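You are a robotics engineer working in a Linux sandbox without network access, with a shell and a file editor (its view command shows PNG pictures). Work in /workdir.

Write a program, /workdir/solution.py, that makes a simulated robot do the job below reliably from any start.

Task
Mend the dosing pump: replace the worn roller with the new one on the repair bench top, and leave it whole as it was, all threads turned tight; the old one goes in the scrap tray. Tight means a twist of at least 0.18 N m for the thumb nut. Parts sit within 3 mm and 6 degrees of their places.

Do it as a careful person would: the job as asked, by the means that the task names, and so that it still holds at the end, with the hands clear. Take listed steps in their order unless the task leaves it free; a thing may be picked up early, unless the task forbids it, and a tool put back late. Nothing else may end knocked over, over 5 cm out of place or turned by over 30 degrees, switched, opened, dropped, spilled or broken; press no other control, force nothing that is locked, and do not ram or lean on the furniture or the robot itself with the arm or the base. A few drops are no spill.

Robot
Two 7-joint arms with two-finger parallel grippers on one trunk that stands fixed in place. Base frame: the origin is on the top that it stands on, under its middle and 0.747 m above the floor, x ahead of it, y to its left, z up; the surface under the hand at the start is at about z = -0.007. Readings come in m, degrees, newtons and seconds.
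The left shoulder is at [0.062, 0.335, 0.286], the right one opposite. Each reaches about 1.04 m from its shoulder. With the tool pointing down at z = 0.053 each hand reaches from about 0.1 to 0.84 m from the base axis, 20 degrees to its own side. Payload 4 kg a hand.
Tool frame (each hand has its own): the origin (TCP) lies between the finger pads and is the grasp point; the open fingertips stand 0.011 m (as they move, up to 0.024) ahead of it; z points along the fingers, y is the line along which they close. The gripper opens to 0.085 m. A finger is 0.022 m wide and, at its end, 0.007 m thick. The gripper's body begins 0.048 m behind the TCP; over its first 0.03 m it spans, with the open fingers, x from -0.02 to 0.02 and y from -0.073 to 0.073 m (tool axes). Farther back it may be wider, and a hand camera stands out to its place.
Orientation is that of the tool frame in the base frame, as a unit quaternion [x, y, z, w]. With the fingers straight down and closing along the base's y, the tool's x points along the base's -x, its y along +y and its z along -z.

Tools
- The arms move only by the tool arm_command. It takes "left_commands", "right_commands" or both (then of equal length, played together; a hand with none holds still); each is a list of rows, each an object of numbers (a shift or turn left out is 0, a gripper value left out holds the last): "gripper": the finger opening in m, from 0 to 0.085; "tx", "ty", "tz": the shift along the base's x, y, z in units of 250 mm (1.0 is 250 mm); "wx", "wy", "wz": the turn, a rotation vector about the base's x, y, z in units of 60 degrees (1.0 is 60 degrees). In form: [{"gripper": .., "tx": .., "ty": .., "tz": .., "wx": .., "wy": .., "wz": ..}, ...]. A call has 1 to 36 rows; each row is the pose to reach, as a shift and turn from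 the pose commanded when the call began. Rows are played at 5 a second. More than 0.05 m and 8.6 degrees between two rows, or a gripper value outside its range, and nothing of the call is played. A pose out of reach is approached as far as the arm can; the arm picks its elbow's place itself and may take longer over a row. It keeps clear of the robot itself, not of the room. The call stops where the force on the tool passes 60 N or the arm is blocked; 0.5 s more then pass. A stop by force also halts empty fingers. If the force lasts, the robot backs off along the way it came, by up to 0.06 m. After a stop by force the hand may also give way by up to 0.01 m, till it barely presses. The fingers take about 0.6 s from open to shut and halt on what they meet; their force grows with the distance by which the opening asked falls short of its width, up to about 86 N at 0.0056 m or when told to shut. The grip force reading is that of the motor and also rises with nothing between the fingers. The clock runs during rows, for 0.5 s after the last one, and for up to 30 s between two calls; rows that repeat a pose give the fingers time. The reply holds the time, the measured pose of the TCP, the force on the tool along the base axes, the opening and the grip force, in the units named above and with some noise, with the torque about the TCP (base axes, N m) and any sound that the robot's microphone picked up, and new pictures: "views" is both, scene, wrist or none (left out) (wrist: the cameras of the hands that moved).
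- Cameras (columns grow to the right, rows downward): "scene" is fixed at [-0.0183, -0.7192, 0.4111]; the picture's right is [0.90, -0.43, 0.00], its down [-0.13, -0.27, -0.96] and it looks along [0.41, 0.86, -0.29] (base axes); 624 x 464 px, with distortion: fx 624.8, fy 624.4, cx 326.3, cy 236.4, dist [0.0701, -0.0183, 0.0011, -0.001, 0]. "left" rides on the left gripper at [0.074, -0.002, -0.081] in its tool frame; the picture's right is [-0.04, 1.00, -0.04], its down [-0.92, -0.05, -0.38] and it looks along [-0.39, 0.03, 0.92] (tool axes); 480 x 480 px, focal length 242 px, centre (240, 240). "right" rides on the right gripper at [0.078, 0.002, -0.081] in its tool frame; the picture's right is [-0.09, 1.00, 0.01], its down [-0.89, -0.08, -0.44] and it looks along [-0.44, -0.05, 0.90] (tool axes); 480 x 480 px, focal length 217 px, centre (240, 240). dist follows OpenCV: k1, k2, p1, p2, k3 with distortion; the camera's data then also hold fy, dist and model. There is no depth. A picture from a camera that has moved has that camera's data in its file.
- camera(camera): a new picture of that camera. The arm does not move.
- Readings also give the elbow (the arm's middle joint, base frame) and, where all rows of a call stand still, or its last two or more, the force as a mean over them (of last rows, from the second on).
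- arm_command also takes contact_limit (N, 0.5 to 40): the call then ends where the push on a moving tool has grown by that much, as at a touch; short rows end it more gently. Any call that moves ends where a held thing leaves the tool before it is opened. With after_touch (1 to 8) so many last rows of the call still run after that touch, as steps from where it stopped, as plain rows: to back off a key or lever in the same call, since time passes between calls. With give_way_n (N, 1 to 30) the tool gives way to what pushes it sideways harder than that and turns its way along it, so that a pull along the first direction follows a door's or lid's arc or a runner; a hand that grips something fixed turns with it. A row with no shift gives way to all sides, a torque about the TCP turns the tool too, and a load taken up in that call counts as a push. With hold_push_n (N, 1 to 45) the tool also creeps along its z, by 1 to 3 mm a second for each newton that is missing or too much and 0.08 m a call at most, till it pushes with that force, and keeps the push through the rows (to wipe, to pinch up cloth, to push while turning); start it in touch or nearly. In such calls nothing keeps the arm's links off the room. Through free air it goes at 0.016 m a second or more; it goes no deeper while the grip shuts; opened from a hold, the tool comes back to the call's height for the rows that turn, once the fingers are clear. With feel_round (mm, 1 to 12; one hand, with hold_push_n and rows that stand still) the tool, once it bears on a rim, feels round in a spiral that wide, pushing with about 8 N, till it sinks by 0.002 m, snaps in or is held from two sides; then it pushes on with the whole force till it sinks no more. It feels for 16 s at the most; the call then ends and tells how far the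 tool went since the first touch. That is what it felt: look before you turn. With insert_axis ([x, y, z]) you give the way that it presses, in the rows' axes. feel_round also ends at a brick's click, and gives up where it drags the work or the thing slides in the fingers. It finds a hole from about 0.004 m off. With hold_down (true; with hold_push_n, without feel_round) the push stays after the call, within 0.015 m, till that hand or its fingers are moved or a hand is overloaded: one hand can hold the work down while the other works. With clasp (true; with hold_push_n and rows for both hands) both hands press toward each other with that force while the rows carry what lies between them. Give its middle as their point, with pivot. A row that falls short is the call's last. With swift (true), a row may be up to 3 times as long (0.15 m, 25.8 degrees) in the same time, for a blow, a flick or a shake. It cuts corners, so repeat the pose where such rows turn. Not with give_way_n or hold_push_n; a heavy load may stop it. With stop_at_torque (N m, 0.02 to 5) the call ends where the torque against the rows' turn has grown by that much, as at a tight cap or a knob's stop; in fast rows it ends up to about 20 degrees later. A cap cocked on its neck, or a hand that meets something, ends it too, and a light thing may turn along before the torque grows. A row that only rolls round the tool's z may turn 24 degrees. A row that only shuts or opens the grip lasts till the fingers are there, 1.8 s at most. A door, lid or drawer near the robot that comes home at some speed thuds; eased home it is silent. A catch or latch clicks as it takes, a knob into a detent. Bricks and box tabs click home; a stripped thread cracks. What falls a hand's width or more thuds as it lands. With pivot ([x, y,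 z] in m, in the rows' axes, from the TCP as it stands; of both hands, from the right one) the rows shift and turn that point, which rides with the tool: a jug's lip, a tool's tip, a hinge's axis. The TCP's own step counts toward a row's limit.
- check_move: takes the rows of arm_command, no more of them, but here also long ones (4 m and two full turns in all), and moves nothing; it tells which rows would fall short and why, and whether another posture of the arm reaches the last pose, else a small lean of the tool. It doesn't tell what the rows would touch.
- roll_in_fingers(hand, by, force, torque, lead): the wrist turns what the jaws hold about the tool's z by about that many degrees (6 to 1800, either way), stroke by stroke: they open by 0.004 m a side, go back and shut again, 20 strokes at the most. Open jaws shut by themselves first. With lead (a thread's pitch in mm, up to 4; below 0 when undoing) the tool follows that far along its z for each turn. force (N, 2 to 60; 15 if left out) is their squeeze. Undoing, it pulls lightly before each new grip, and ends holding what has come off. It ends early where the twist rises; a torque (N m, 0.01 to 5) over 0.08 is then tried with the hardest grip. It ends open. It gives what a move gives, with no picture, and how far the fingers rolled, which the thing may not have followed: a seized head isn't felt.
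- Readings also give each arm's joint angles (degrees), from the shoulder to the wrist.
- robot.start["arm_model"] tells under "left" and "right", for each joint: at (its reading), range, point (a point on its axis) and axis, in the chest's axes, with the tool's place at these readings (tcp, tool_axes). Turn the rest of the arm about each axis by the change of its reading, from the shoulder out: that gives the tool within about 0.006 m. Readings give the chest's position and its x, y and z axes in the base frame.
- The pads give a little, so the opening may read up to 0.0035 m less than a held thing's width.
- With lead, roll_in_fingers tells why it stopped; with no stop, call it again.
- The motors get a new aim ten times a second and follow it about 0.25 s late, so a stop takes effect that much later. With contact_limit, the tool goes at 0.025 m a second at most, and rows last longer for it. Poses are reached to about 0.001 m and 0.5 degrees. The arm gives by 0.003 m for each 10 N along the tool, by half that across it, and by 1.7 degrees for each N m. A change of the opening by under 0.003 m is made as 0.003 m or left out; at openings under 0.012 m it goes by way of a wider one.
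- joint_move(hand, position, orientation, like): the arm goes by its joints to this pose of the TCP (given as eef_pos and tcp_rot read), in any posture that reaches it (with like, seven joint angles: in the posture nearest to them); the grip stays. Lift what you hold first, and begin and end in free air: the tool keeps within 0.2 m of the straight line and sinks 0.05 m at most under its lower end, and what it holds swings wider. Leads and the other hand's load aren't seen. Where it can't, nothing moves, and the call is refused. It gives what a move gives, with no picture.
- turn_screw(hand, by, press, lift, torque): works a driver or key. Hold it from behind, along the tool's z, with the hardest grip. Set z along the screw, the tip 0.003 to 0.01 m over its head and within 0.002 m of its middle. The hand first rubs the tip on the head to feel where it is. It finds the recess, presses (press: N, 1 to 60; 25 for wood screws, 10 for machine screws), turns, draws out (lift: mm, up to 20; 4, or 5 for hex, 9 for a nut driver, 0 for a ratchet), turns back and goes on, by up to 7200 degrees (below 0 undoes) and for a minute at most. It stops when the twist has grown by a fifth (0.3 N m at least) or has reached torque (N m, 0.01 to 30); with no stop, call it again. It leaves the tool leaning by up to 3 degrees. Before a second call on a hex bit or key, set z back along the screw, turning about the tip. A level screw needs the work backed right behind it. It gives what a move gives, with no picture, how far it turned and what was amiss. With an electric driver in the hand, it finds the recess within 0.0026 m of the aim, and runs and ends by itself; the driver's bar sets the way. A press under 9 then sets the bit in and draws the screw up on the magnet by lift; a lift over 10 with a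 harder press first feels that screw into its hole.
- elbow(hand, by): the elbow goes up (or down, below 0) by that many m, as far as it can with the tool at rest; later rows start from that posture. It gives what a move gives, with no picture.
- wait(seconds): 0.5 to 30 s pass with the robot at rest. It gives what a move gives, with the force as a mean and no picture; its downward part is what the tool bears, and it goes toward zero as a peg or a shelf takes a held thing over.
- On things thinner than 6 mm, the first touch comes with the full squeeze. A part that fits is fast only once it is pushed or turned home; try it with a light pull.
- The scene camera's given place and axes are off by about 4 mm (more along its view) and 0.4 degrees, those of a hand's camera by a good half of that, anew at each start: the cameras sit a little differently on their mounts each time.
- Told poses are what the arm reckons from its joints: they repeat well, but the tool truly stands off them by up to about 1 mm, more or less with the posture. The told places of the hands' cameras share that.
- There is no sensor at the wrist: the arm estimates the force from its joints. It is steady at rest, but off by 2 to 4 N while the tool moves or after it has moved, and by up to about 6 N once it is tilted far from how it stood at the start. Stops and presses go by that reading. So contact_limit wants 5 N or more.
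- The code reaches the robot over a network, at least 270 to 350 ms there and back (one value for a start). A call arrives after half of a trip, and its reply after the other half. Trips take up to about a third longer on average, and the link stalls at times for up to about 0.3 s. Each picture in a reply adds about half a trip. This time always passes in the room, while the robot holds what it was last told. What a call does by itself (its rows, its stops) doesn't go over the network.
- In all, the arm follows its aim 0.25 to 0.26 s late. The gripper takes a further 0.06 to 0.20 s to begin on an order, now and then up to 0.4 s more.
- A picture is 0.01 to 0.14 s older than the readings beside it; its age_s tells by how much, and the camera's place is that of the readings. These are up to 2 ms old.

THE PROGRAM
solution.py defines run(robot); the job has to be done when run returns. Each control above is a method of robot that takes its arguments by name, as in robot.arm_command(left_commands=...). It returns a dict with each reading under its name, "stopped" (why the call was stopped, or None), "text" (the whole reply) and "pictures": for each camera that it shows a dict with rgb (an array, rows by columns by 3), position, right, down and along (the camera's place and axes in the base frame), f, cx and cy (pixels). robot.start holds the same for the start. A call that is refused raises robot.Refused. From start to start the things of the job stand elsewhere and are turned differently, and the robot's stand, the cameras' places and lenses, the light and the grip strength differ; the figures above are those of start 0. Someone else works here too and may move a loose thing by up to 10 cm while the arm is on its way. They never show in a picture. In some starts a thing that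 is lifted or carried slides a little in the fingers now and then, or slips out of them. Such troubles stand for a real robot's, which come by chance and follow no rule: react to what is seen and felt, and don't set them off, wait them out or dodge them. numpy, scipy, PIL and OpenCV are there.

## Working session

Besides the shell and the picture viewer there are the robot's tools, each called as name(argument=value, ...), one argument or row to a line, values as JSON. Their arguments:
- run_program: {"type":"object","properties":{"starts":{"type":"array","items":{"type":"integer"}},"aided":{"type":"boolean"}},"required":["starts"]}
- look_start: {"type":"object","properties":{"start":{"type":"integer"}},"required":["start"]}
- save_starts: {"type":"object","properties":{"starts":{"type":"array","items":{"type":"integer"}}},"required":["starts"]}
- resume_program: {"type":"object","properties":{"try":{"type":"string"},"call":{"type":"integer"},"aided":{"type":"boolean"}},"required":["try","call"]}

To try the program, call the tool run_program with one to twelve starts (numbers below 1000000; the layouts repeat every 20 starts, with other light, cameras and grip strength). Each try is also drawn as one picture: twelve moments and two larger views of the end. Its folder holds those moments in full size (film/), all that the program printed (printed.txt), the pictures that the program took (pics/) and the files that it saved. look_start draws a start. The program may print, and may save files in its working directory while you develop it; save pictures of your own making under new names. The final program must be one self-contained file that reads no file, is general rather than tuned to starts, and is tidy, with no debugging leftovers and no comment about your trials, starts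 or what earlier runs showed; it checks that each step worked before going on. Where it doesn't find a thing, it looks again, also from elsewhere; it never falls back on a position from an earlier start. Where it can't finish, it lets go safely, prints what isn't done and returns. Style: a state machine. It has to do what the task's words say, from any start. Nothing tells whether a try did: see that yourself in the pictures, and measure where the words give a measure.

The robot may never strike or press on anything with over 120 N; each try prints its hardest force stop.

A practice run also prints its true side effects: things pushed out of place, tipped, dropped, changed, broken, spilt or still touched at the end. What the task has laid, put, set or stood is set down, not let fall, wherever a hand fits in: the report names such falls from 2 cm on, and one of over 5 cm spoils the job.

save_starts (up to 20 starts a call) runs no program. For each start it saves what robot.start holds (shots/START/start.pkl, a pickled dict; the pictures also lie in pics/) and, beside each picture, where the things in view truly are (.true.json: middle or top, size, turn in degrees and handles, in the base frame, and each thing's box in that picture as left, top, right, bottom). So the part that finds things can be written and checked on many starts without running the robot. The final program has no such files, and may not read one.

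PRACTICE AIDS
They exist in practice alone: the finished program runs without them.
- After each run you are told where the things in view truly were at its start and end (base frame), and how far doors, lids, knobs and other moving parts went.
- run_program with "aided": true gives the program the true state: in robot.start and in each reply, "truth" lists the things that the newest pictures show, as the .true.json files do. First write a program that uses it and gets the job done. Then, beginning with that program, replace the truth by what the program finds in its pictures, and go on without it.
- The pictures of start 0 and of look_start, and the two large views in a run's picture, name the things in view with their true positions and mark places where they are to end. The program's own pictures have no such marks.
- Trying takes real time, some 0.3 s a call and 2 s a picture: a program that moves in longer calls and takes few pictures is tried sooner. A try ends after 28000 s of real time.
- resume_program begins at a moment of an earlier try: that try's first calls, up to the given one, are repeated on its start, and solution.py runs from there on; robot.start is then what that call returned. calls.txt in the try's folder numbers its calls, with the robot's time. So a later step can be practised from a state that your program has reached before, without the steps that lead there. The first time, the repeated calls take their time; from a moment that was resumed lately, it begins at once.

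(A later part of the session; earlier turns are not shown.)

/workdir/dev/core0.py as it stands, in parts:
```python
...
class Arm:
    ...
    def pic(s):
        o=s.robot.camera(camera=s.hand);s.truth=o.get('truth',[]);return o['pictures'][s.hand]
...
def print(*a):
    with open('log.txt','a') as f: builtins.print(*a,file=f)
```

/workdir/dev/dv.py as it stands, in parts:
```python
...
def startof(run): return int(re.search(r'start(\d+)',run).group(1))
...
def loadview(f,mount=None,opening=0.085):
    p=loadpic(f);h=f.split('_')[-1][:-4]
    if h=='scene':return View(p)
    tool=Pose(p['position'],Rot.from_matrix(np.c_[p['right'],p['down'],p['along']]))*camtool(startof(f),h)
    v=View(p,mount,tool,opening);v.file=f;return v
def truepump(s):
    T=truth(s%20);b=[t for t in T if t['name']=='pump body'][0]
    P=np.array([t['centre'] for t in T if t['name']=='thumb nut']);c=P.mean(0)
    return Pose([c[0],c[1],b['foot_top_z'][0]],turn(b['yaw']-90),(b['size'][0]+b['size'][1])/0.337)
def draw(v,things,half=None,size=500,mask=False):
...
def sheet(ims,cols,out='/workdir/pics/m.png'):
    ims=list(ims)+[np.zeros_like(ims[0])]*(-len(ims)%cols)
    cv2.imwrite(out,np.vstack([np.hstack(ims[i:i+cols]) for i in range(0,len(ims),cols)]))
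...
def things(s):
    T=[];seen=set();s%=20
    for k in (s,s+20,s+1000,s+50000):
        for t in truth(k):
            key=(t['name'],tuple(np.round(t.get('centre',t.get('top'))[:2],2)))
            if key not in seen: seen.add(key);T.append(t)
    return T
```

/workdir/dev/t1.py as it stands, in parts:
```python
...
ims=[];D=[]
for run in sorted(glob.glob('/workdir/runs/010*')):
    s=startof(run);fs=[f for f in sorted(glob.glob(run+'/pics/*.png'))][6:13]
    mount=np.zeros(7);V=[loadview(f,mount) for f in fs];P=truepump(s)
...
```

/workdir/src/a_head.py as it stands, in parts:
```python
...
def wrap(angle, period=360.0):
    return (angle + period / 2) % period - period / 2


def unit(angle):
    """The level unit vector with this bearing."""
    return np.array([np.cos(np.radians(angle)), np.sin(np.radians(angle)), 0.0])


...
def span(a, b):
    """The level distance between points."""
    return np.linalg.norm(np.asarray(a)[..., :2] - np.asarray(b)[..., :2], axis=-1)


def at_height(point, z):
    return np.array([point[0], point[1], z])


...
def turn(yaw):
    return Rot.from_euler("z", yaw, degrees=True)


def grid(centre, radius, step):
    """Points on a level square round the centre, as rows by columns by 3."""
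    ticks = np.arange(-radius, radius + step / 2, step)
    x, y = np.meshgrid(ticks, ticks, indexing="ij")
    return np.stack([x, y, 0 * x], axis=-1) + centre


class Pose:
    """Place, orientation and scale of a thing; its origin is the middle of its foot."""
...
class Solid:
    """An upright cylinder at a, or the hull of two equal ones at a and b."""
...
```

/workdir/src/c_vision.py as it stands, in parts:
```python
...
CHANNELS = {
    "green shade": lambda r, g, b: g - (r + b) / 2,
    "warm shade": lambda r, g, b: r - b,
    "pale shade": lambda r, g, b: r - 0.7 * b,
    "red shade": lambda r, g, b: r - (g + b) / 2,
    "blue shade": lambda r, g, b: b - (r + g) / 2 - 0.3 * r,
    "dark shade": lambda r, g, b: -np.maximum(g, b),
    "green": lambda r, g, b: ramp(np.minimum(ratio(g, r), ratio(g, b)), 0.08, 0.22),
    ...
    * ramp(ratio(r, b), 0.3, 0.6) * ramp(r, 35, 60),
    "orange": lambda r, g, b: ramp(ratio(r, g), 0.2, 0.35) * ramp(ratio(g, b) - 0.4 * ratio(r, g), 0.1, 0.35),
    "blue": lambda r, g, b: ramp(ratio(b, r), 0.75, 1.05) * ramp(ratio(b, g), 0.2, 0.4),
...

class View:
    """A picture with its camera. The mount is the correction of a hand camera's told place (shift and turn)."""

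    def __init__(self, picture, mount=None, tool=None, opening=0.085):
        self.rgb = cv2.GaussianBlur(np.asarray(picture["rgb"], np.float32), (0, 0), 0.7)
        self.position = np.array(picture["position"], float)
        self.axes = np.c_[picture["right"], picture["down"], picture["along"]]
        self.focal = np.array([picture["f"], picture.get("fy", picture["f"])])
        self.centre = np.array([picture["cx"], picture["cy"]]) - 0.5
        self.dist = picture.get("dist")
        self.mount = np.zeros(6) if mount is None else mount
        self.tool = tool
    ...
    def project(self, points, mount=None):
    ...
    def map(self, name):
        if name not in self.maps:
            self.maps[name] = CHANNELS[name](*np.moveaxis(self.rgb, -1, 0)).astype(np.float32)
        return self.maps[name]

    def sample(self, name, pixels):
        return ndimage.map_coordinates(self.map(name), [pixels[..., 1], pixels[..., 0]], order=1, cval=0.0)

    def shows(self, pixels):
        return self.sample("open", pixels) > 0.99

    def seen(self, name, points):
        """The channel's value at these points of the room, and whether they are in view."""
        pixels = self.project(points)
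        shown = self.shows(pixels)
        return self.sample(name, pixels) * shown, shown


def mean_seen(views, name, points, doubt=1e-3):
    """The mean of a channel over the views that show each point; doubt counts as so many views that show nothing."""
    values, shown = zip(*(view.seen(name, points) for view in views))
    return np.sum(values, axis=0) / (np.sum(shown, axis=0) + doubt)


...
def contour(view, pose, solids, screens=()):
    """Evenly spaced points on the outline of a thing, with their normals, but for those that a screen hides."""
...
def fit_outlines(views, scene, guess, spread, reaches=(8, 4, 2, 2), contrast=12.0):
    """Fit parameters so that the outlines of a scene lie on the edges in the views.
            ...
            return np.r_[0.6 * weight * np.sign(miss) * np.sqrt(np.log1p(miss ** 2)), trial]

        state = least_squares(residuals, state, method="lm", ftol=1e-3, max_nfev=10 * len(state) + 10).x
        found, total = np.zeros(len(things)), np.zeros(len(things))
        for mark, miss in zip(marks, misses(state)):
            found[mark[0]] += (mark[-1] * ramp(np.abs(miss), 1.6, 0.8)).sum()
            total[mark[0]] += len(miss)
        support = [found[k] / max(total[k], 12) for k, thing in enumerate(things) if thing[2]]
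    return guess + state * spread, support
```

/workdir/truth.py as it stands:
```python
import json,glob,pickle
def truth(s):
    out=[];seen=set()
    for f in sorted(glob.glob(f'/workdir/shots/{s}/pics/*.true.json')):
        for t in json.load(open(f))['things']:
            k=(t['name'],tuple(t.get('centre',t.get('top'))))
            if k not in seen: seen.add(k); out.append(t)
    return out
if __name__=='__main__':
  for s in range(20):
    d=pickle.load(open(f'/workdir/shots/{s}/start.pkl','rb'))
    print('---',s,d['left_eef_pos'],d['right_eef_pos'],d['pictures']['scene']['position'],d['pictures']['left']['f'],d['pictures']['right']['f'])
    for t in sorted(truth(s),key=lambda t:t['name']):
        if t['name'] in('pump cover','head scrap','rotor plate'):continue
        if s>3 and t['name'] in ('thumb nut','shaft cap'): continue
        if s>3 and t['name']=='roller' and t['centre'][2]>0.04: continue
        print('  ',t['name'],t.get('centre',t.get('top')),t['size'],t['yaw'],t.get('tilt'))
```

View /workdir/pics/m.png

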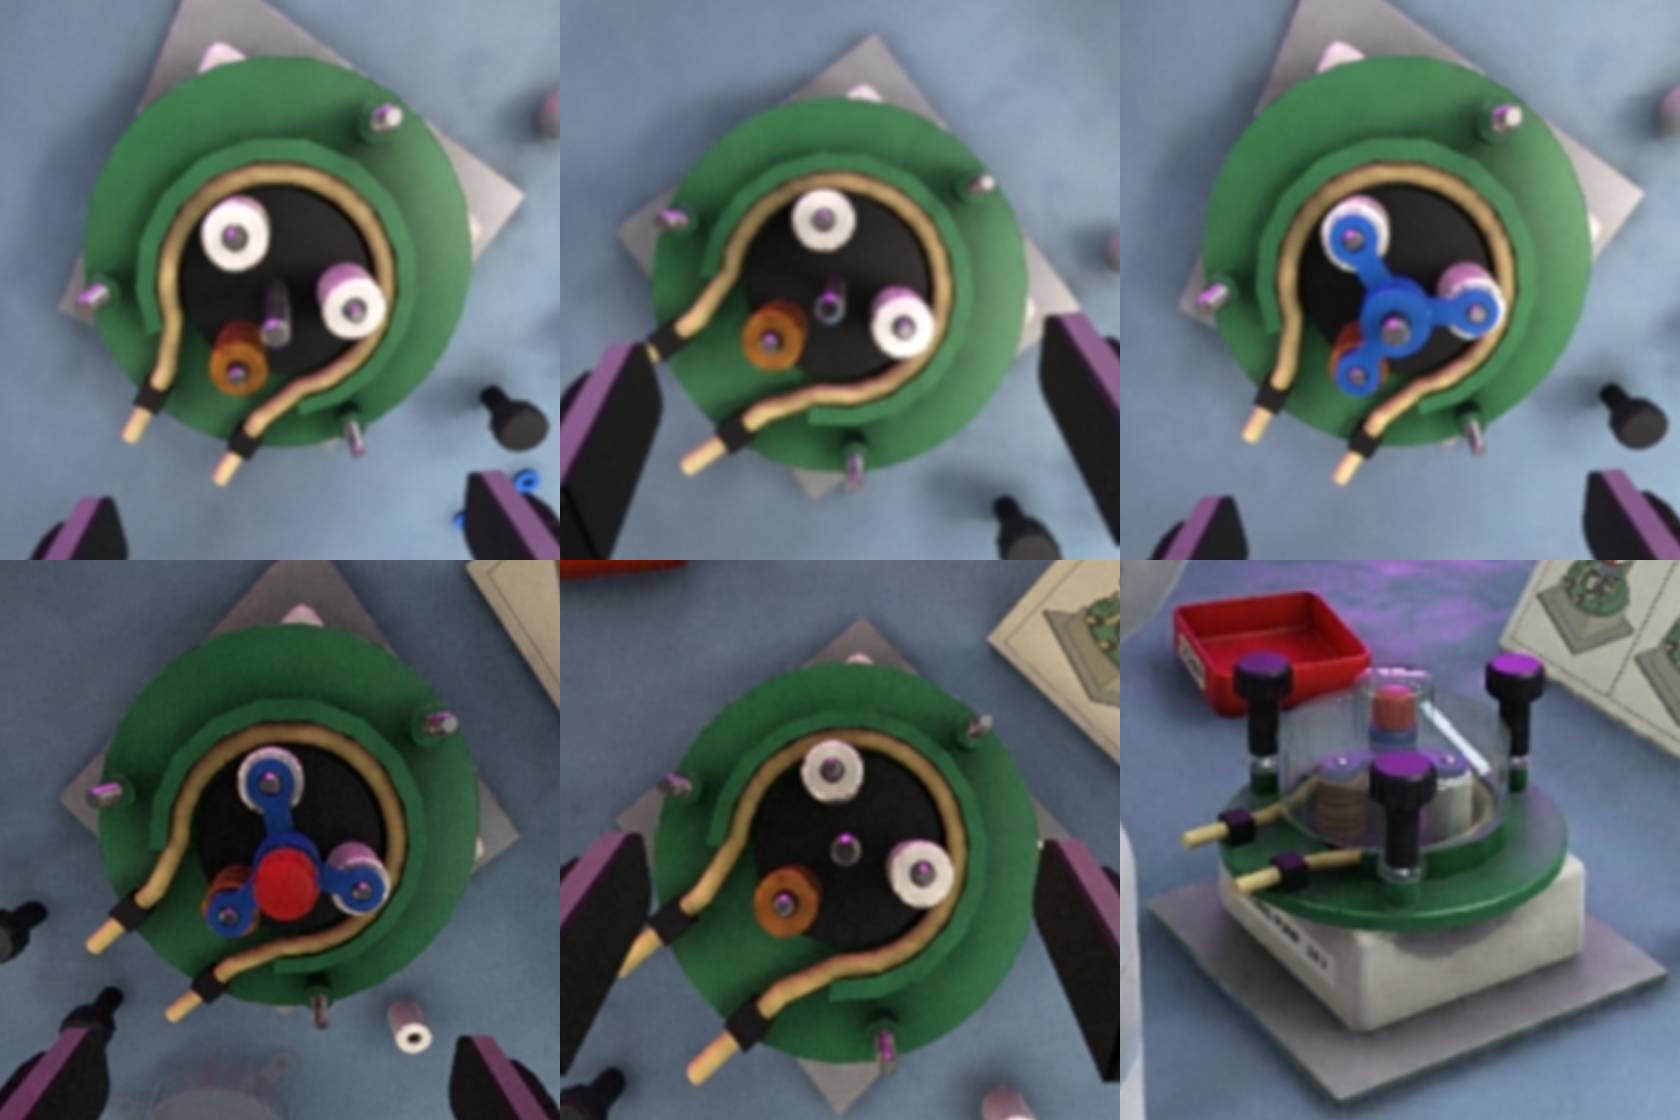

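```bash
cd /workdir && cat > src/b_model.py <<'E'
# ----------------------------------------------------------------------------------------------------------------------
# The pump and its parts. The pump's x points from its shaft toward the tube's ends.
# ----------------------------------------------------------------------------------------------------------------------

STUDS = [0.063 * unit(angle) for angle in (180, 60, -60)]
PINS = [0.0255 * unit(angle) for angle in (0, 120, -120)]
DECK = [Solid(0.0726, 0.056, 0.0625)]
TUBE_ENDS = [Solid(0.0033, 0.0695, 0.0705, (0.068, side * 0.0215), (0.0835, side * 0.0215)) for side in (1, -1)]
FITTINGS = ([Solid(0.006, 0.063, 0.076, (0.057, side * 0.0215), (0.063, side * 0.0215)) for side in (1, -1)]
            + [Solid(0.004, 0.063, 0.093, stud) for stud in STUDS])
PUMP_BULK = [Solid(0.08, 0.0, 0.095), Solid(0.05, 0.0, 0.128)]
THREAD_LEAD = 0.001
THREAD_LENGTH = 0.007
TRAY_FLOOR = 0.004


class Kind:
    """What the parts of one kind look like and how they are held.

    The first solid is the one that is gripped, with the fingertips at the height hold over the part's foot. Entry is
    the way from the first touch of its pin to its seat. A part with lobes has three of them; the others are round.
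    """

    def __init__(self, name, solids, shade, width, hold, entry, lobes=(), contrast=20.0):
        self.name, self.shade, self.contrast = name, shade, contrast
        self.solids, self.lobes = list(solids) + list(lobes), list(lobes)
        self.width, self.hold, self.entry = width, hold, entry
        self.corners = np.vstack([solid.corners for solid in self.solids])
        self.middle = UP * (solids[0].low + solids[0].high) / 2
        self.radius = np.linalg.norm(self.corners - self.middle, axis=1).max()


NUT = Kind("thumb nut", [Solid(0.0121, 0.028, 0.041), Solid(0.006, 0.0, 0.028)], "dark shade", 0.0244, 0.030, 0.007)
COVER = Kind("cover", [Solid(0.047, 0.0, 0.032), Solid(0.0168, 0.032, 0.053)], "pale shade", 0.0332, 0.038, 0.019,
             [Solid(0.008, 0.0, 0.005, stud) for stud in STUDS], contrast=6.0)
CAP = Kind("shaft cap", [Solid(0.0084, 0.0, 0.014)], "red shade", 0.0167, 0.003, 0.009)
PLATE = Kind("rotor plate", [Solid(0.0102, 0.0, 0.016)], "blue shade", 0.0204, 0.008, 0.026,
             [Solid(0.0075, 0.0, 0.004, pin) for pin in PINS] + [Solid(0.004, 0.0, 0.004, b=pin) for pin in PINS])
ROLLER = Kind("roller", [Solid(0.0098, 0.0, 0.0255)], "pale shade", 0.0194, 0.014, 0.032)
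WORN = Kind("worn roller", [Solid(0.0092, 0.0, 0.0255)], "orange shade", 0.0194, 0.014, 0.032)


E
python3 - <<'E'
s=open('/workdir/src/c_vision.py').read()
s=s.replace('''    "blue shade"''','''    "orange shade": lambda r, g, b: np.minimum(r - g, g - b),
    "blue shade"''')
open('/workdir/src/c_vision.py','w').write(s)
E
cat > dev/t4.py <<'E'
from dv import *
# joint calibration: per-solid radial scale, low and high as free parameters
class Warp:
    def __init__(s,pose,solid,d): s.pose,s.solid,s.d=pose,solid,d
    def __call__(s,p):
        p=np.array(p,float);so=s.solid;line=so.b-so.a;sh=np.clip((p[:,:2]-so.a)@line/max(line@line,1e-12),0,1);c=so.a+sh[:,None]*line
        t=(p[:,2]-so.low)/(so.high-so.low)
        p[:,:2]=c*(1+s.d[3]/max(np.linalg.norm(so.b),1e-3))+(p[:,:2]-c)*(1+s.d[0]/so.radius);p[:,2]+=s.d[1]*(1-t)+s.d[2]*t
        return s.pose(p)
def lifts(s,P):
    out=[]
    for st in STUDS:
        n=min([t for t in truth(s%20) if t['name']=='thumb nut'],key=lambda t:span(t['centre'],P(st)));f=((n['yaw']-P.yaw-90+3)%360-3)/360*0.001
        h=(sum(n['foot_top_z'])/2+n['centre'][2])/2-P.pos[2]-.0995*P.scale;out.append((f+0.001*max(0,round((h-f)/.001)))/P.scale)
    return out
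if __name__=='__main__':
  D=[]
  for run in sorted(glob.glob('/workdir/runs/010*')):
    s=startof(run);fs=sorted(glob.glob(run+'/pics/*.png'))[6:13]
    mount=np.zeros(6);V=[loadview(f,mount) for f in fs];P=truepump(s);L=lifts(s,P)
    def scene(q):
        pump=Pose([*q[:2],P.pos[2]],turn(q[2]),P.scale);d=q[9:].reshape(-1,4)
        T=[(Warp(pump*Pose(STUDS[i]+UP*(0.079+L[i])),NUT.solids[0],d[0]),NUT.solids[:1],'dark shade') for i in range(3)]
        T+=[(t[0].pose,NUT.solids[1:],None) for t in T[:3]]+[(pump*Pose(UP*0.074),COVER.solids,None),(pump,FITTINGS,None)]
        T+=[(Warp(pump,so,d[1]),[so],'warm shade') for so in TUBE_ENDS]+[(Warp(pump,DECK[0],d[2]),DECK,'green shade')]
        return T,q[3:9]
    g=[*P.pos[:2],P.yaw]+[0]*18;e=1e-6
    sp=[.005,.005,3,.003,.003,.006,.005,.005,.005, .002,.002,.002,e, .001,.002,e,.002, .002,.003,.003,e]
    q,sup=fit_outlines(V,scene,g,sp,(10,6,4,2,2));D.append(q[9:]*1e3)
    print(s,(q[:2]-P.pos[:2])*1e3,q[3:6]*1e3,q[9:]*1e3,np.array(L)*1e3)
  print(np.mean(D,0),'\n',np.std(D,0))
E
cd dev; python3 t4.py
```

```text
1 [0.35 1.23] [ 0.82  1.81 -2.2 ] [ 0.33 -0.52 -3.01  0.   -0.13 -1.83 -0.    0.06  0.55 -1.97 -2.1   0.  ] [0. 0. 0.]
10 [-0.61 -0.19] [-2.24  0.54  1.31] [ 0.41 -0.51 -3.03  0.   -0.19 -2.23 -0.   -0.    0.52 -0.65 -1.95  0.  ] [0.7  0.67 0.91]
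11 [-0.36 -0.  ] [1.17 1.03 0.41] [ 0.22  0.63 -2.12  0.    0.09 -1.07 -0.    0.23  0.43 -0.12 -1.1   0.  ] [0.77 0.   0.  ]
12 [-0.6  0.7] [ 0.24 -3.79 10.49] [ 0.05 -0.6  -3.52  0.    0.15 -1.99 -0.   -0.28  0.15 -1.06 -1.99  0.  ] [0.5  0.74 0.7 ]
13 [-0.26 -0.26] [-2.15 -3.3  -7.9 ] [ 0.36  0.95 -1.94  0.    0.2  -1.67 -0.    0.12  0.74  1.37 -1.66  0.  ] [0.35 0.72 0.  ]
2 [-0.22 -0.18] [ 0.42 -0.46  1.62] [ 0.26  0.62 -2.18  0.    0.09 -1.1  -0.    0.06  0.16 -0.55 -0.88  0.  ] [0.   0.45 0.  ]
3 [ 0.77 -0.43] [0.44 0.99 1.55] [ 0.31  1.59 -1.34  0.    0.07 -1.44 -0.    0.48  0.77 -0.68 -1.01  0.  ] [0.   0.   1.03]
7 [-0.43 -0.09] [ 0.79  0.52 -2.76] [ 0.06  0.47 -2.35  0.    0.19 -1.19 -0.   -0.09  0.22 -0.61 -1.37  0.  ] [0.   0.41 0.  ]
8 [-0.44 -0.23] [-1.11 -2.49  2.01] [ 0.27  0.1  -2.63  0.    0.02 -2.   -0.    0.03  0.49  1.41 -2.02  0.  ] [0.   0.43 0.71]
9 [-0.22  0.53] [-3.02  1.46 -1.02] [ 0.35  0.71 -1.83  0.   -0.07 -1.38 -0.    0.34  0.81  0.11 -1.58  0.  ] [0.   0.   0.61]
[ 0.26  0.34 -2.39  0.    0.04 -1.59 -0.    0.09  0.48 -0.27 -1.57  0.  ] 
 [0.11 0.68 0.62 0.   0.13 0.39 0.   0.2  0.23 0.99 0.43 0.  ]
```

```bash
cd /workdir && cat > dev/t5.py <<'E'
from t4 import *
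ims=[]
for run,stages in (('008_start0',[(295,297,299),(330,332,334),(364,366,368,371)]),('008_start6',[(316,318,320),(350,353,355),(385,387,389,391)])):
  s=startof(run);P=truepump(s);m0=np.zeros(6)
  for k in (2,1,0):
    mount=m0.copy();V=[pic(run,n,mount) for n in stages[k]]
    def scene(q):
        pump=Pose([*q[:2],P.pos[2]],turn(q[2]),P.scale);d=q[9:].reshape(-1,4);T=[]
        if k==0:T+=[(Warp(pump*Pose(UP*.108),CAP.solids[0],d[4]),CAP.solids,CAP.shade)]
        else:T+=[(pump,[Solid(.004,.063,.117)],None)]
        if k<=1:T+=[(pump*Pose(UP*.091),PLATE.solids,PLATE.shade)]
        T+=[(Warp(pump*Pose(PINS[i]+UP*.065),K.solids[0],d[j]),K.solids,K.shade) for i,K,j in((0,WORN,3),(1,ROLLER,0),(2,ROLLER,0))]
        T+=[(pump,FITTINGS,None)]+[(Warp(pump,so,d[1]),[so],'warm shade') for so in TUBE_ENDS]+[(Warp(pump,DECK[0],d[2]),DECK,'green shade')]
        return T,q[3:9]
    g=[*P.pos[:2],P.yaw,*m0]+[0]*20;e=1e-6
    sp=[.005,.005,3,.003,.003,.006,.005,.005,.005, .002,e,e,e, .001,.002,e,.002, .002,.001,.003,e, .002,e,e,e, .002,e,e,e]
    q,sup=fit_outlines(V,scene,g,sp,(10,6,4,2,2));mount[:]=q[3:9]
    if k==2:m0=mount.copy()
    print(s,k,(q[:2]-P.pos[:2])*1e3,'%.2f'%q[2],q[3:6]*1e3,(q[9:]*1e3)[[0,4,5,7,8,9,10,12,16]],np.array(sup));ims.append(draw(V[1],scene(q)[0],size=600))
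sheet(ims,3)
E
cd dev; python3 t5.py
```

```text
0 2 [ 0.28 -0.27] -174.16 [ 2.34 -1.49 -0.91] [ 0.29 -0.02 -2.29  0.48  0.53  0.   -1.46  0.83  0.  ] [0.71 0.79 0.9  0.99 0.99 0.98]
0 1 [ 0.13 -0.32] -174.17 [ 2.61 -2.03 -0.58] [ 0.54 -0.06 -2.55  0.4   0.7   0.   -2.34  1.39  0.  ] [0.93 0.58 0.75 0.81 0.98 0.99 0.98]
0 0 [ 0.48 -0.19] -174.07 [ 2.55  0.   -1.48] [ 0.67 -0.03 -2.67  0.96  1.65  0.   -3.56  1.54  0.06] [0.94 0.9  0.57 0.74 0.75 0.99 0.96 0.99]
6 2 [-0.74 -0.37] 98.58 [-1.99 -0.36  0.97] [ 0.11 -0.02 -1.37 -0.79  0.16  0.   -2.56  0.55  0.  ] [0.65 0.82 0.93 0.97 1.   0.98]
6 1 [-0.74 -0.24] 98.46 [-1.78 -0.76 -1.03] [ 0.42 -0.02 -2.21  0.3   0.9   0.   -2.47  1.41  0.  ] [0.95 0.56 0.83 0.85 0.99 1.   0.98]
6 0 [-0.95 -0.43] 98.57 [-1.96  1.04 -1.88] [ 0.51  0.02 -1.7   0.76  1.77  0.   -3.65  1.46  0.03] [0.97 0.91 0.55 0.82 0.81 1.   0.98 0.98]
```

View /workdir/pics/m.png

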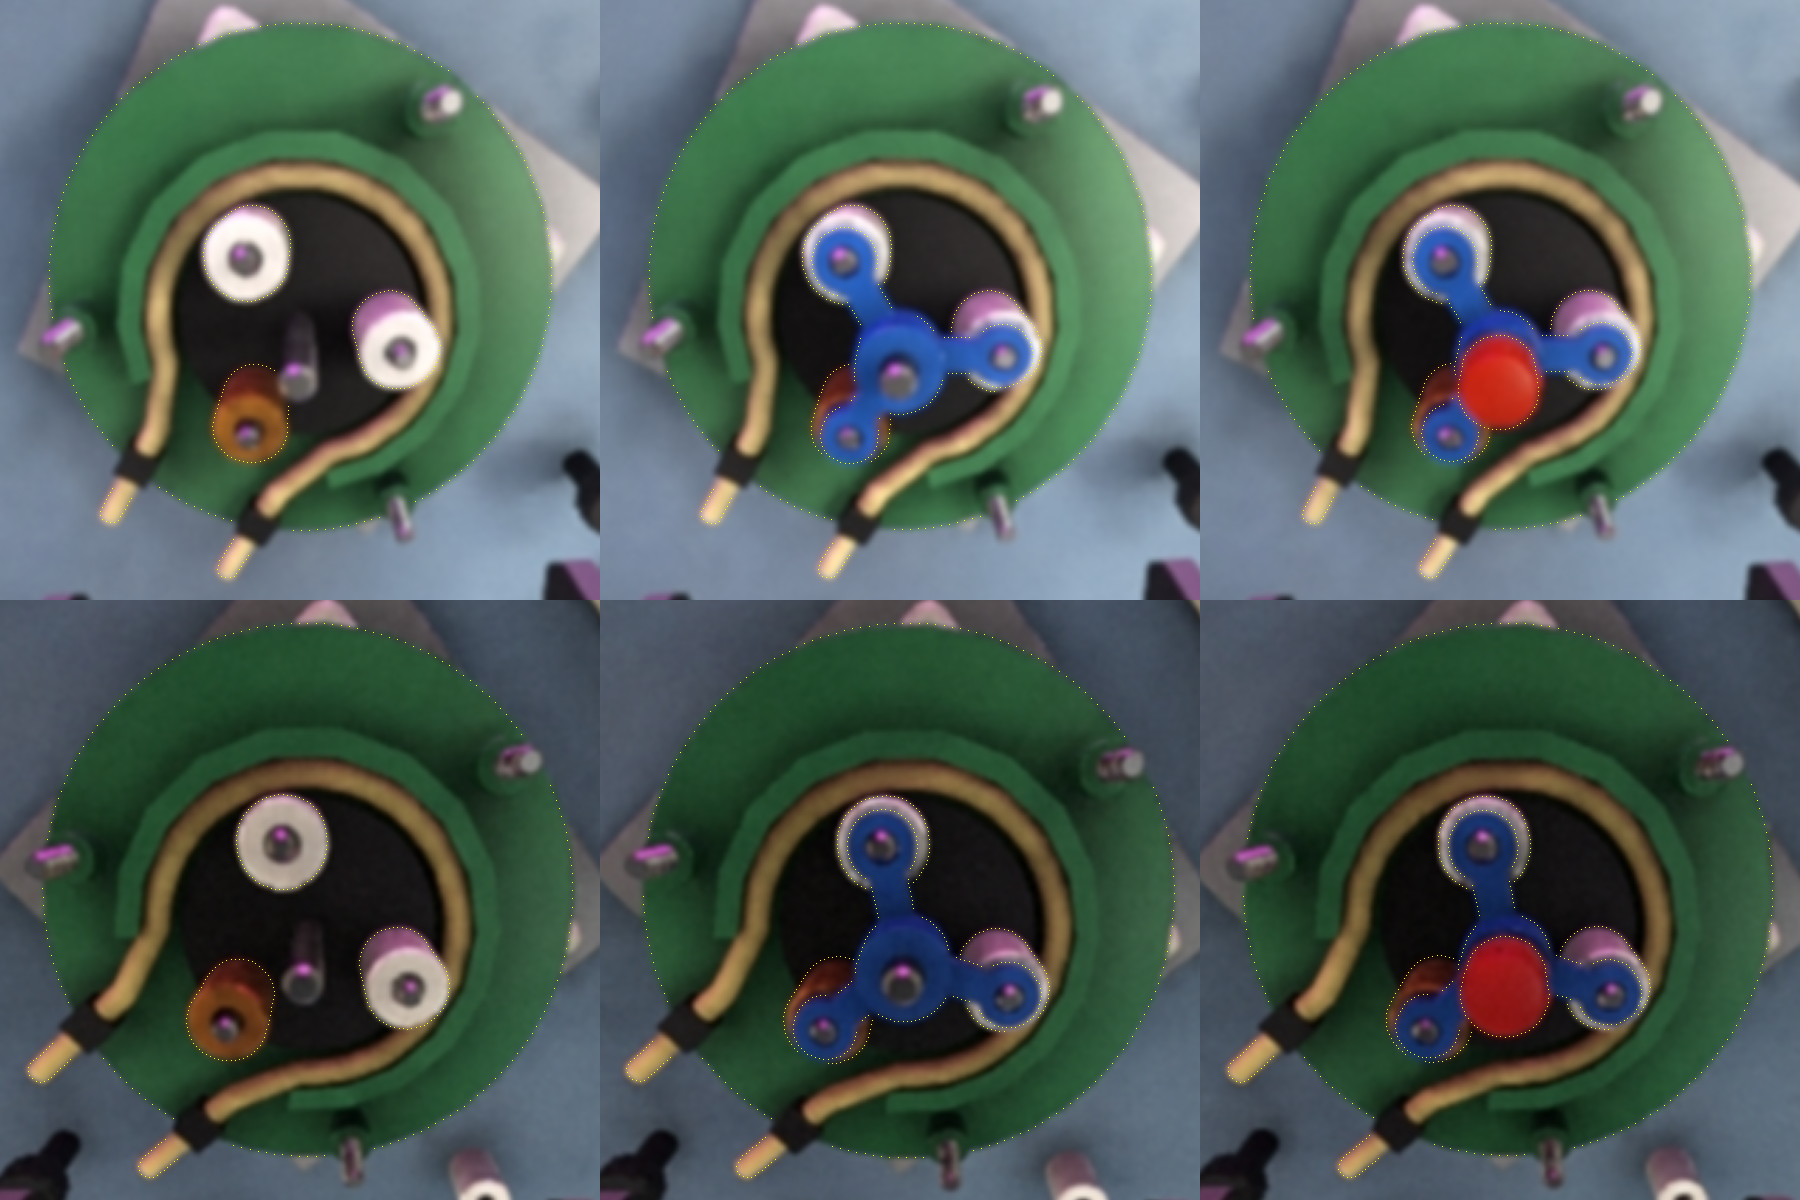

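```bash
cd /workdir && python3 - <<'E'
s=open('src/b_model.py').read()
s=s.replace("Solid(0.0726, 0.056, 0.0625)","Solid(0.0731, 0.0555, 0.0608)").replace("0.0695, 0.0705","0.0678, 0.0688").replace("0.0835,","0.0837,").replace("Solid(0.0121, 0.028, 0.041)","Solid(0.01235, 0.028, 0.0387)").replace("Solid(0.0098,","Solid(0.0099,").replace("Solid(0.0092,","Solid(0.0098,").replace("Solid(0.006, 0.063, 0.076,","Solid(0.006, 0.061, 0.074,")
open('src/b_model.py','w').write(s)
s=open('src/c_vision.py').read()
a=s.index('    "orange": lambda');b=s.index('}\n\n\nclass View')
s=s[:a]+s[b:]
s=s.replace('''    return guess + state * spread, support
''','''    return guess + state * spread, support


def outline_strength(views, pose, solids, shade, screens=()):
    """How far the shade falls across the outline of a thing, on average."""
    falls = [np.zeros(1)]
    for view in views:
        points, normals = contour(view, pose, solids, screens)
        pixels = view.project(pose(points))
        falls.append(view.sample(shade, pixels - normals) - view.sample(shade, pixels + normals))
    return np.concatenate(falls).mean()
''')
open('src/c_vision.py','w').write(s)
E
cat > src/d_find.py <<'E'

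# ----------------------------------------------------------------------------------------------------------------------
# Finding things
# ----------------------------------------------------------------------------------------------------------------------

def ring(radius, count):
    return radius * np.array([unit(angle) for angle in np.arange(count) * 360 / count])


def peak(points, score):
    return points[np.unravel_index(np.argmax(score), score.shape)]


def spot_pump(views, centre, radius, step):
    """The foot of the pump, as the place where the views agree best on its green deck."""
    places = grid(centre, radius, step)
    deck = places[..., None, :] + DECK[0].high * UP
    inside = mean_seen(views, "green", deck + ring(0.063, 16), doubt=0.7)
    outside = mean_seen(views, "green", deck + ring(0.088, 16), doubt=0.7)
    return peak(places, (inside ** 2).mean(axis=-1) - 0.7 * outside.mean(axis=-1))


def spot_pump_yaw(views, pump):
    """The turn of the pump, from the two pale tube ends that stand out over its deck."""
    def score(yaw):
        pose = Pose(pump.pos, turn(yaw), pump.scale)
        ends = np.array([[(x, tube.a[1], tube.low) for x in (0.072, 0.076, 0.08)] for tube in TUBE_ENDS])
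        left, middle, right = (mean_seen(views, "warm shade", pose(ends + (0, y, 0))) for y in (0.009, 0, -0.009))
        return (middle - np.maximum(left, right)).mean(axis=1).min()

    return max(np.arange(-180.0, 180.0, 2.0), key=score)


def spot_tray(views, centre, radius):
    """The middle of the red tray and the area that it covers."""
    step = 0.005
    places = grid(centre, radius, step)
    red = mean_seen(views, "red", places + 0.02 * UP, doubt=0.3) > 0.5
    red = ndimage.binary_opening(ndimage.binary_fill_holes(red), iterations=3)
    labels, count = ndimage.label(red)
    areas = np.bincount(labels.ravel())[1:] * step ** 2
    if not count or areas.max() < 0.004:
        return None
    return places[labels == 1 + np.argmin(np.abs(areas - 0.012))].mean(axis=0)


def blob_score(views, kind, scale, middles):
    """From 0 to 1, how well a part of this kind stands out from its surroundings at each of these places."""
    total, count = 0.0, 0.5
    for view in views:
        pixels = view.project(middles)[..., None, :]
        size = scale * view.focal[0] / np.linalg.norm(middles - view.position, axis=-1)[..., None, None]
        inner = view.sample(kind.shade, pixels + size * ring(0.7 * kind.solids[0].radius, 6)[:, :2])
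        outer = view.sample(kind.shade, pixels + size * ring(kind.radius + 0.008, 12)[:, :2])
        fall = (inner.mean(axis=-1) + inner.min(axis=-1)) / 2 - np.sort(outer, axis=-1)[..., -3]
        shown = view.shows(pixels[..., 0, :])
        total, count = total + shown * np.maximum(fall, 0) / (np.abs(fall) + kind.contrast), count + shown
    return total / count


def resting(kind, scale, place, yaw=0.0, tilt=0.0):
    """The pose of a part that rests on the ground at this place, with its top tipped over toward the yaw."""
    pose = Pose((0, 0, 0), Rot.from_euler("ZY", [yaw, tilt], degrees=True), scale)
    return Pose(place - at_height(pose(kind.middle), pose(kind.corners)[:, 2].min()), pose.rot, scale)


def fit_part(views, kind, scale, place, yaw=0.0, tilt=0.0, height_doubt=0.0005):
    """The pose of a resting part near this guess, and the share of its outline that was seen."""
    def scene(values):
        return [(resting(kind, scale, values[:3], values[3], tilt), kind.solids, kind.shade)], None

    spread = (0.005, 0.005, height_doubt, 10.0 if kind.lobes or 0 < tilt < 180 else 1e-3)
    values, (support,) = fit_outlines(views, scene, (*place, yaw), spread, (6, 3, 2), kind.contrast)
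    return scene(values)[0][0][0], support


def lobe_yaw(views, kind, pose, yaws):
    """Of these turns, the one at which the part's lobes show most clearly."""
    def strength(yaw):
        turned = Pose(pose.pos, turn(yaw), pose.scale)
        return outline_strength(views, turned, kind.lobes, kind.shade, [(turned, kind.solids[:1])])

    return max(yaws, key=strength)


class Room:
    """Where the bench is bare and the air over it is free: every ray that ends on bare bench has passed free air."""

    STEP = 0.0125
    CEILING = 0.30

    def __init__(self, views, pump):
        self.cells = grid(at_height((0.45, 0.0), pump[2]), 0.65, self.STEP)
        self.voxels = self.cells[:, :, None] + np.arange(0, self.CEILING + 0.15, self.STEP)[:, None] * UP
        self.free = self.voxels[..., 2] - pump[2] >= self.CEILING
        self.pump, self.bare, self.air = pump, None, None
        self.add(views)

    def add(self, views):
        for view in views:
            view.maps["bench"] = self._bench(view)
            unknown = ~self.free
            self.free[unknown] = view.sample("bench", view.project(self.voxels[unknown])) > 0.99
        self.bare = ndimage.distance_transform_edt(self.free[:, :, 0]) * self.STEP
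        tall = ~self.free & (self.voxels[..., 2] - self.pump[2] > 0.045) & (span(self.voxels, self.pump) > 0.14)
        self.air = (ndimage.distance_transform_edt(~ndimage.binary_opening(tall, np.ones((2, 2, 1)))) - 0.5) * self.STEP

    def _bench(self, view):
        """The smooth, bluish regions of a picture that join up with the bench as far as it is known."""
        smooth = np.log(cv2.GaussianBlur(view.rgb, (0, 0), 1.0) + 20)
        slope = np.hypot(*np.gradient(smooth, axis=(0, 1))).max(axis=-1)
        labels, _ = ndimage.label(ndimage.binary_erosion((slope < 0.03) & (view.map("open") > 0)))
        seeds = np.vstack([self.pump + ring(0.135, 200), self.cells[self.free[:, :, 0]]])
        hits = ndimage.map_coordinates(labels, view.project(seeds)[:, ::-1].T, order=0)
        votes = np.bincount(hits[hits > 0], minlength=1)
        warmth = smooth[..., 0] - smooth[..., 2]
        bench = np.isin(labels, np.flatnonzero(votes > max(0.1 * votes.max(), 5)))
        if bench.any():
            bench &= warmth < np.median(warmth[labels == np.argmax(votes)]) + 0.2
        return bench.astype(np.float32)

    def _look_up(self, table, points):
        index = (np.asarray(points) - self.voxels[0, 0, 0])[..., :table.ndim] / self.STEP
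        return ndimage.map_coordinates(table, np.moveaxis(np.atleast_2d(index), -1, 0), order=1, mode="nearest")

    def bare_radius(self, points):
        return self._look_up(self.bare, points)

    def air_radius(self, points):
        return self._look_up(self.air, points)


E
cat > dev/t6.py <<'E'
from dv import *
ims=[]
for run in sorted(glob.glob('/workdir/runs/010*'),key=startof):
    s=startof(run);fs=sorted(glob.glob(run+'/pics/*.png'));P=truepump(s);V=[loadview(f) for f in fs[:13]]
    side=[V[0],V[1],V[3],V[4]];t=time.time()
    c=spot_pump(side,np.array([.45,0,0]),.45,.01);c2=spot_pump(V[6:9],c,.05,.003);yaw=spot_pump_yaw(V[6:9],Pose(c2))
    tr=spot_tray(side+V[6:9],np.array([.45,0,0]),.6);R=Room(V[6:9]+side,c2)
    g=grid(np.array([.45,0,0.01]),.55,.005);sc=blob_score(side+V[6:9],ROLLER,1,g)*(span(g,c2)>.1)
    pk=(sc==ndimage.maximum_filter(sc,9))&(sc>.1);o=np.argsort(-sc[pk])[:4]
    new=[t['centre'] for t in things(s) if t['name']=='roller' and t['centre'][2]<.04][0]
    print(s,(c-P.pos)[:2]*1e3,(c2-P.pos)[:2]*1e3,'%.0f'%wrap(yaw-P.yaw),tr,[('%.2f'%sc[pk][i],int(span(g[pk][i],new)*1e3)) for i in o],'%.1fs'%(time.time()-t))
    if s in(3,10,13,7):
        for v in V[3:5]+V[6:9]:
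            im=v.rgb.copy();im[...,0]*=1-.6*v.maps['bench'];im[...,2]*=1-.6*v.maps['bench'];ims.append(cv2.resize(im[:,:,::-1].astype(np.uint8),(320,320),interpolation=cv2.INTER_AREA))
        h=((~R.free)*(np.arange(R.free.shape[2])+3)).max(-1)[::-1,::-1]*9;ims.append(cv2.resize(cv2.applyColorMap(h.astype(np.uint8),2),(320,320),interpolation=0))
sheet(ims,6)
E
cd dev; python3 t6.py
```

```text
1 [-0.33  7.33] [ 0.67 -0.67] -1 [0.73 0.02 0.  ] [('0.60', 2), ('0.39', 379), ('0.28', 447), ('0.28', 829)] 1.0s
2 [-9.33 -6.  ] [-5.33 -5.  ] -2 [ 0.65 -0.01  0.  ] [('0.53', 4), ('0.29', 488), ('0.21', 834), ('0.19', 202)] 0.8s
3 [ 8.67 -0.33] [3.67 0.67] 2 [0.36 0.18 0.  ] [('0.45', 4), ('0.34', 761), ('0.22', 377), ('0.21', 509)] 0.8s
7 [-4. -1.] [0. 0.] 0 [0.69 0.06 0.  ] [('0.66', 1), ('0.34', 574), ('0.29', 363), ('0.26', 495)] 0.9s
8 [ 0.67 -7.33] [ 1.67 -0.33] -3 [ 0.31 -0.15  0.  ] [('0.58', 2), ('0.31', 547), ('0.26', 412), ('0.24', 351)] 0.8s
9 [4.33 3.67] [-0.67  4.67] -1 [ 0.75 -0.07  0.  ] [('0.61', 3), ('0.33', 685), ('0.31', 427), ('0.26', 440)] 0.8s
10 [0.67 2.33] [-1.33  0.33] -2 [0.78 0.06 0.  ] [('0.62', 1), ('0.41', 581), ('0.39', 677), ('0.20', 630)] 0.8s
11 [-5.67 -6.  ] [4.33 4.  ] 4 [0.82 0.06 0.  ] [('0.62', 1), ('0.32', 590), ('0.31', 429), ('0.30', 448)] 0.9s
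12 [0.33 6.  ] [-1.67 -2.  ] -1 [0.8  0.03 0.  ] [('0.62', 1), ('0.38', 511), ('0.33', 367), ('0.33', 322)] 0.9s
13 [-3.  3.] [-5.  1.] -3 [ 0.76 -0.02  0.  ] [('0.43', 5), ('0.38', 596), ('0.25', 324), ('0.25', 745)] 0.8s
```

View /workdir/pics/m.png

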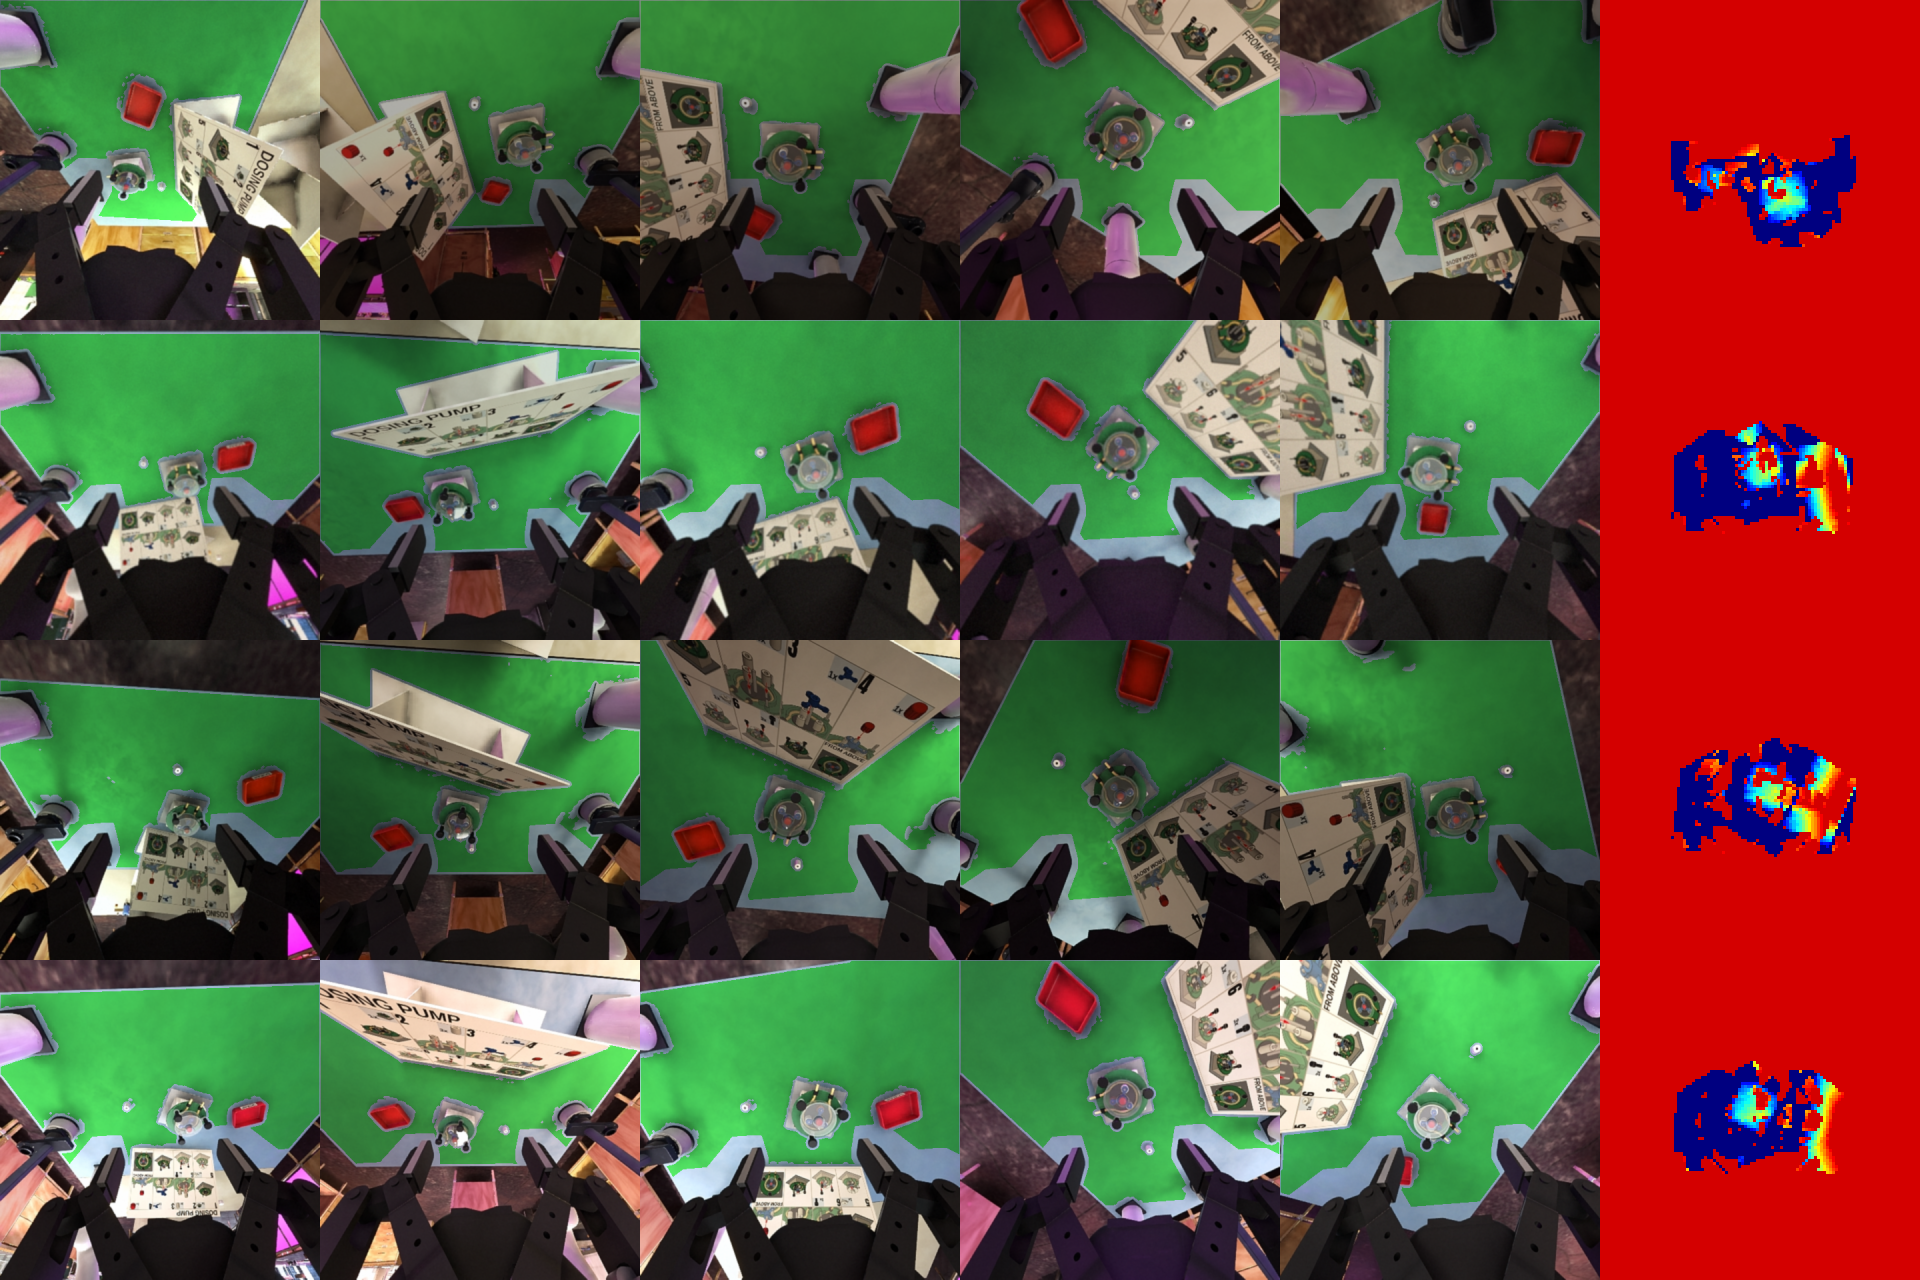

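```bash
cd /workdir && python3 - <<'E'
s=open('src/d_find.py').read()
s=s[:s.index('class Room')]+'''def bench_mask(view, pump):
    """The smooth regions of a picture that join up with the bench top round the pump and have its hue."""
    smooth = np.log(cv2.GaussianBlur(view.rgb, (0, 0), 1.0) + 20)
    slope = np.hypot(*np.gradient(smooth, axis=(0, 1))).max(axis=-1)
    labels, _ = ndimage.label(ndimage.binary_erosion((slope < 0.03) & (view.map("open") > 0)))
    seeds = view.project(pump + np.vstack([ring(0.13, 200), ring(0.16, 100)]))
    hits = ndimage.map_coordinates(labels, seeds[:, ::-1].T, order=0)
    votes = np.bincount(hits[hits > 0], minlength=1)
    warmth = smooth[..., 0] - smooth[..., 2]
    bench = np.isin(labels, np.flatnonzero(votes > max(0.2 * votes.max(), 10)))
    return (bench & (warmth < np.median(warmth[labels == np.argmax(votes)]) + 0.2)).astype(np.float32)


class Room:
    """Where the bench is bare and how much air there is over it.

    What hides the bench, but for the low things whose places are given, is taken to rise steeply away from the pump.
    """

    STEP = 0.01
    TALLEST = 0.29

    def __init__(self, views, pump, low=()):
        self.cells = grid(at_height(WORK_AREA, pump[2]), 0.65, self.STEP)
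        for view in views:
            view.maps["bench"] = bench_mask(view, pump)
        bare = mean_seen(views, "bench", self.cells) > 0.2
        self.bare = ndimage.distance_transform_edt(bare) * self.STEP
        hidden = ~bare & np.all([span(self.cells, place) > 0.125 for place in (pump, *low)], axis=0)
        hidden = ndimage.binary_opening(hidden, iterations=2).astype(float)
        inward = (pump - self.cells) / (span(self.cells, pump)[..., None] + 1e-9)
        behind = [self._look_up(hidden, self.cells + k * self.STEP * inward) > 0.5 for k in range(16)]
        heights = np.minimum(1.9 * self.STEP * np.cumprod(behind, axis=0).sum(axis=0), self.TALLEST)
        self.air = ndimage.distance_transform_edt(np.arange(0, 0.5, self.STEP) >= heights[..., None]) * self.STEP

    def _look_up(self, table, points):
        index = (points - self.cells[0, 0])[..., :table.ndim] / self.STEP
        return ndimage.map_coordinates(table, np.moveaxis(index, -1, 0), order=1, mode="nearest")

    def bare_radius(self, points):
        return self._look_up(self.bare, points)

    def air_radius(self, points):
        return self._look_up(self.air, points)


'''
s=s.replace('''def ring(radius''','''WORK_AREA = np.array([0.45, 0.0, 0.0])


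def ring(radius''').replace('''The middle of the red tray and the area that it covers.''','''The middle of the red tray, or None.''')
open('src/d_find.py','w').write(s)
E
cat > dev/t6.py <<'E'
from dv import *
ims=[]
for run in sorted(glob.glob('/workdir/runs/010*'),key=startof):
    s=startof(run);fs=sorted(glob.glob(run+'/pics/*.png'));P=truepump(s);V=[loadview(f) for f in fs[:13]]
    side=[V[0],V[1],V[3],V[4]];t=time.time();c2=at_height(P.pos,0)
    tr=spot_tray(side+V[6:9],WORK_AREA,.6);R0=Room(V[3:5],c2);R=Room(V[6:9],c2,[tr])
    print(s,[np.minimum(R0.bare_radius(np.linspace([.06,.335*k,0],c2,20)[4:15]),.1).mean().round(3) for k in(1,-1)],'%.1fs'%(time.time()-t))
    h=(R.air==0).sum(-1)*8;im=cv2.applyColorMap(h.astype(np.uint8),2);im[R.bare>0]=255;im=cv2.resize(im[::-1,::-1],(393,393),interpolation=0)
    px=lambda p:(int(196-p[1]*300),int(196-(p[0]-.45)*300))
    for t in things(s):
        if t['name']=='leaflet':
            Q=Pose(t['centre'],turn(t['yaw']))(np.array([[1,1,0],[1,-1,0],[-1,-1,0],[-1,1,0]])*np.array(t['size'])/2);cv2.polylines(im,[np.array([px(p) for p in Q])],True,(0,0,0),1)
    ims.append(im)
sheet(ims,5)
E
cd dev; python3 t6.py
```

```text
1 [np.float64(0.057), np.float64(0.039)] 0.3s
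2 [np.float64(0.068), np.float64(0.012)] 0.3s
3 [np.float64(0.074), np.float64(0.033)] 0.3s
7 [np.float64(0.067), np.float64(0.027)] 0.3s
8 [np.float64(0.001), np.float64(0.017)] 0.3s
9 [np.float64(0.086), np.float64(0.064)] 0.3s
10 [np.float64(0.087), np.float64(0.029)] 0.3s
11 [np.float64(0.078), np.float64(0.021)] 0.3s
12 [np.float64(0.08), np.float64(0.077)] 0.3s
13 [np.float64(0.072), np.float64(0.02)] 0.3s
```

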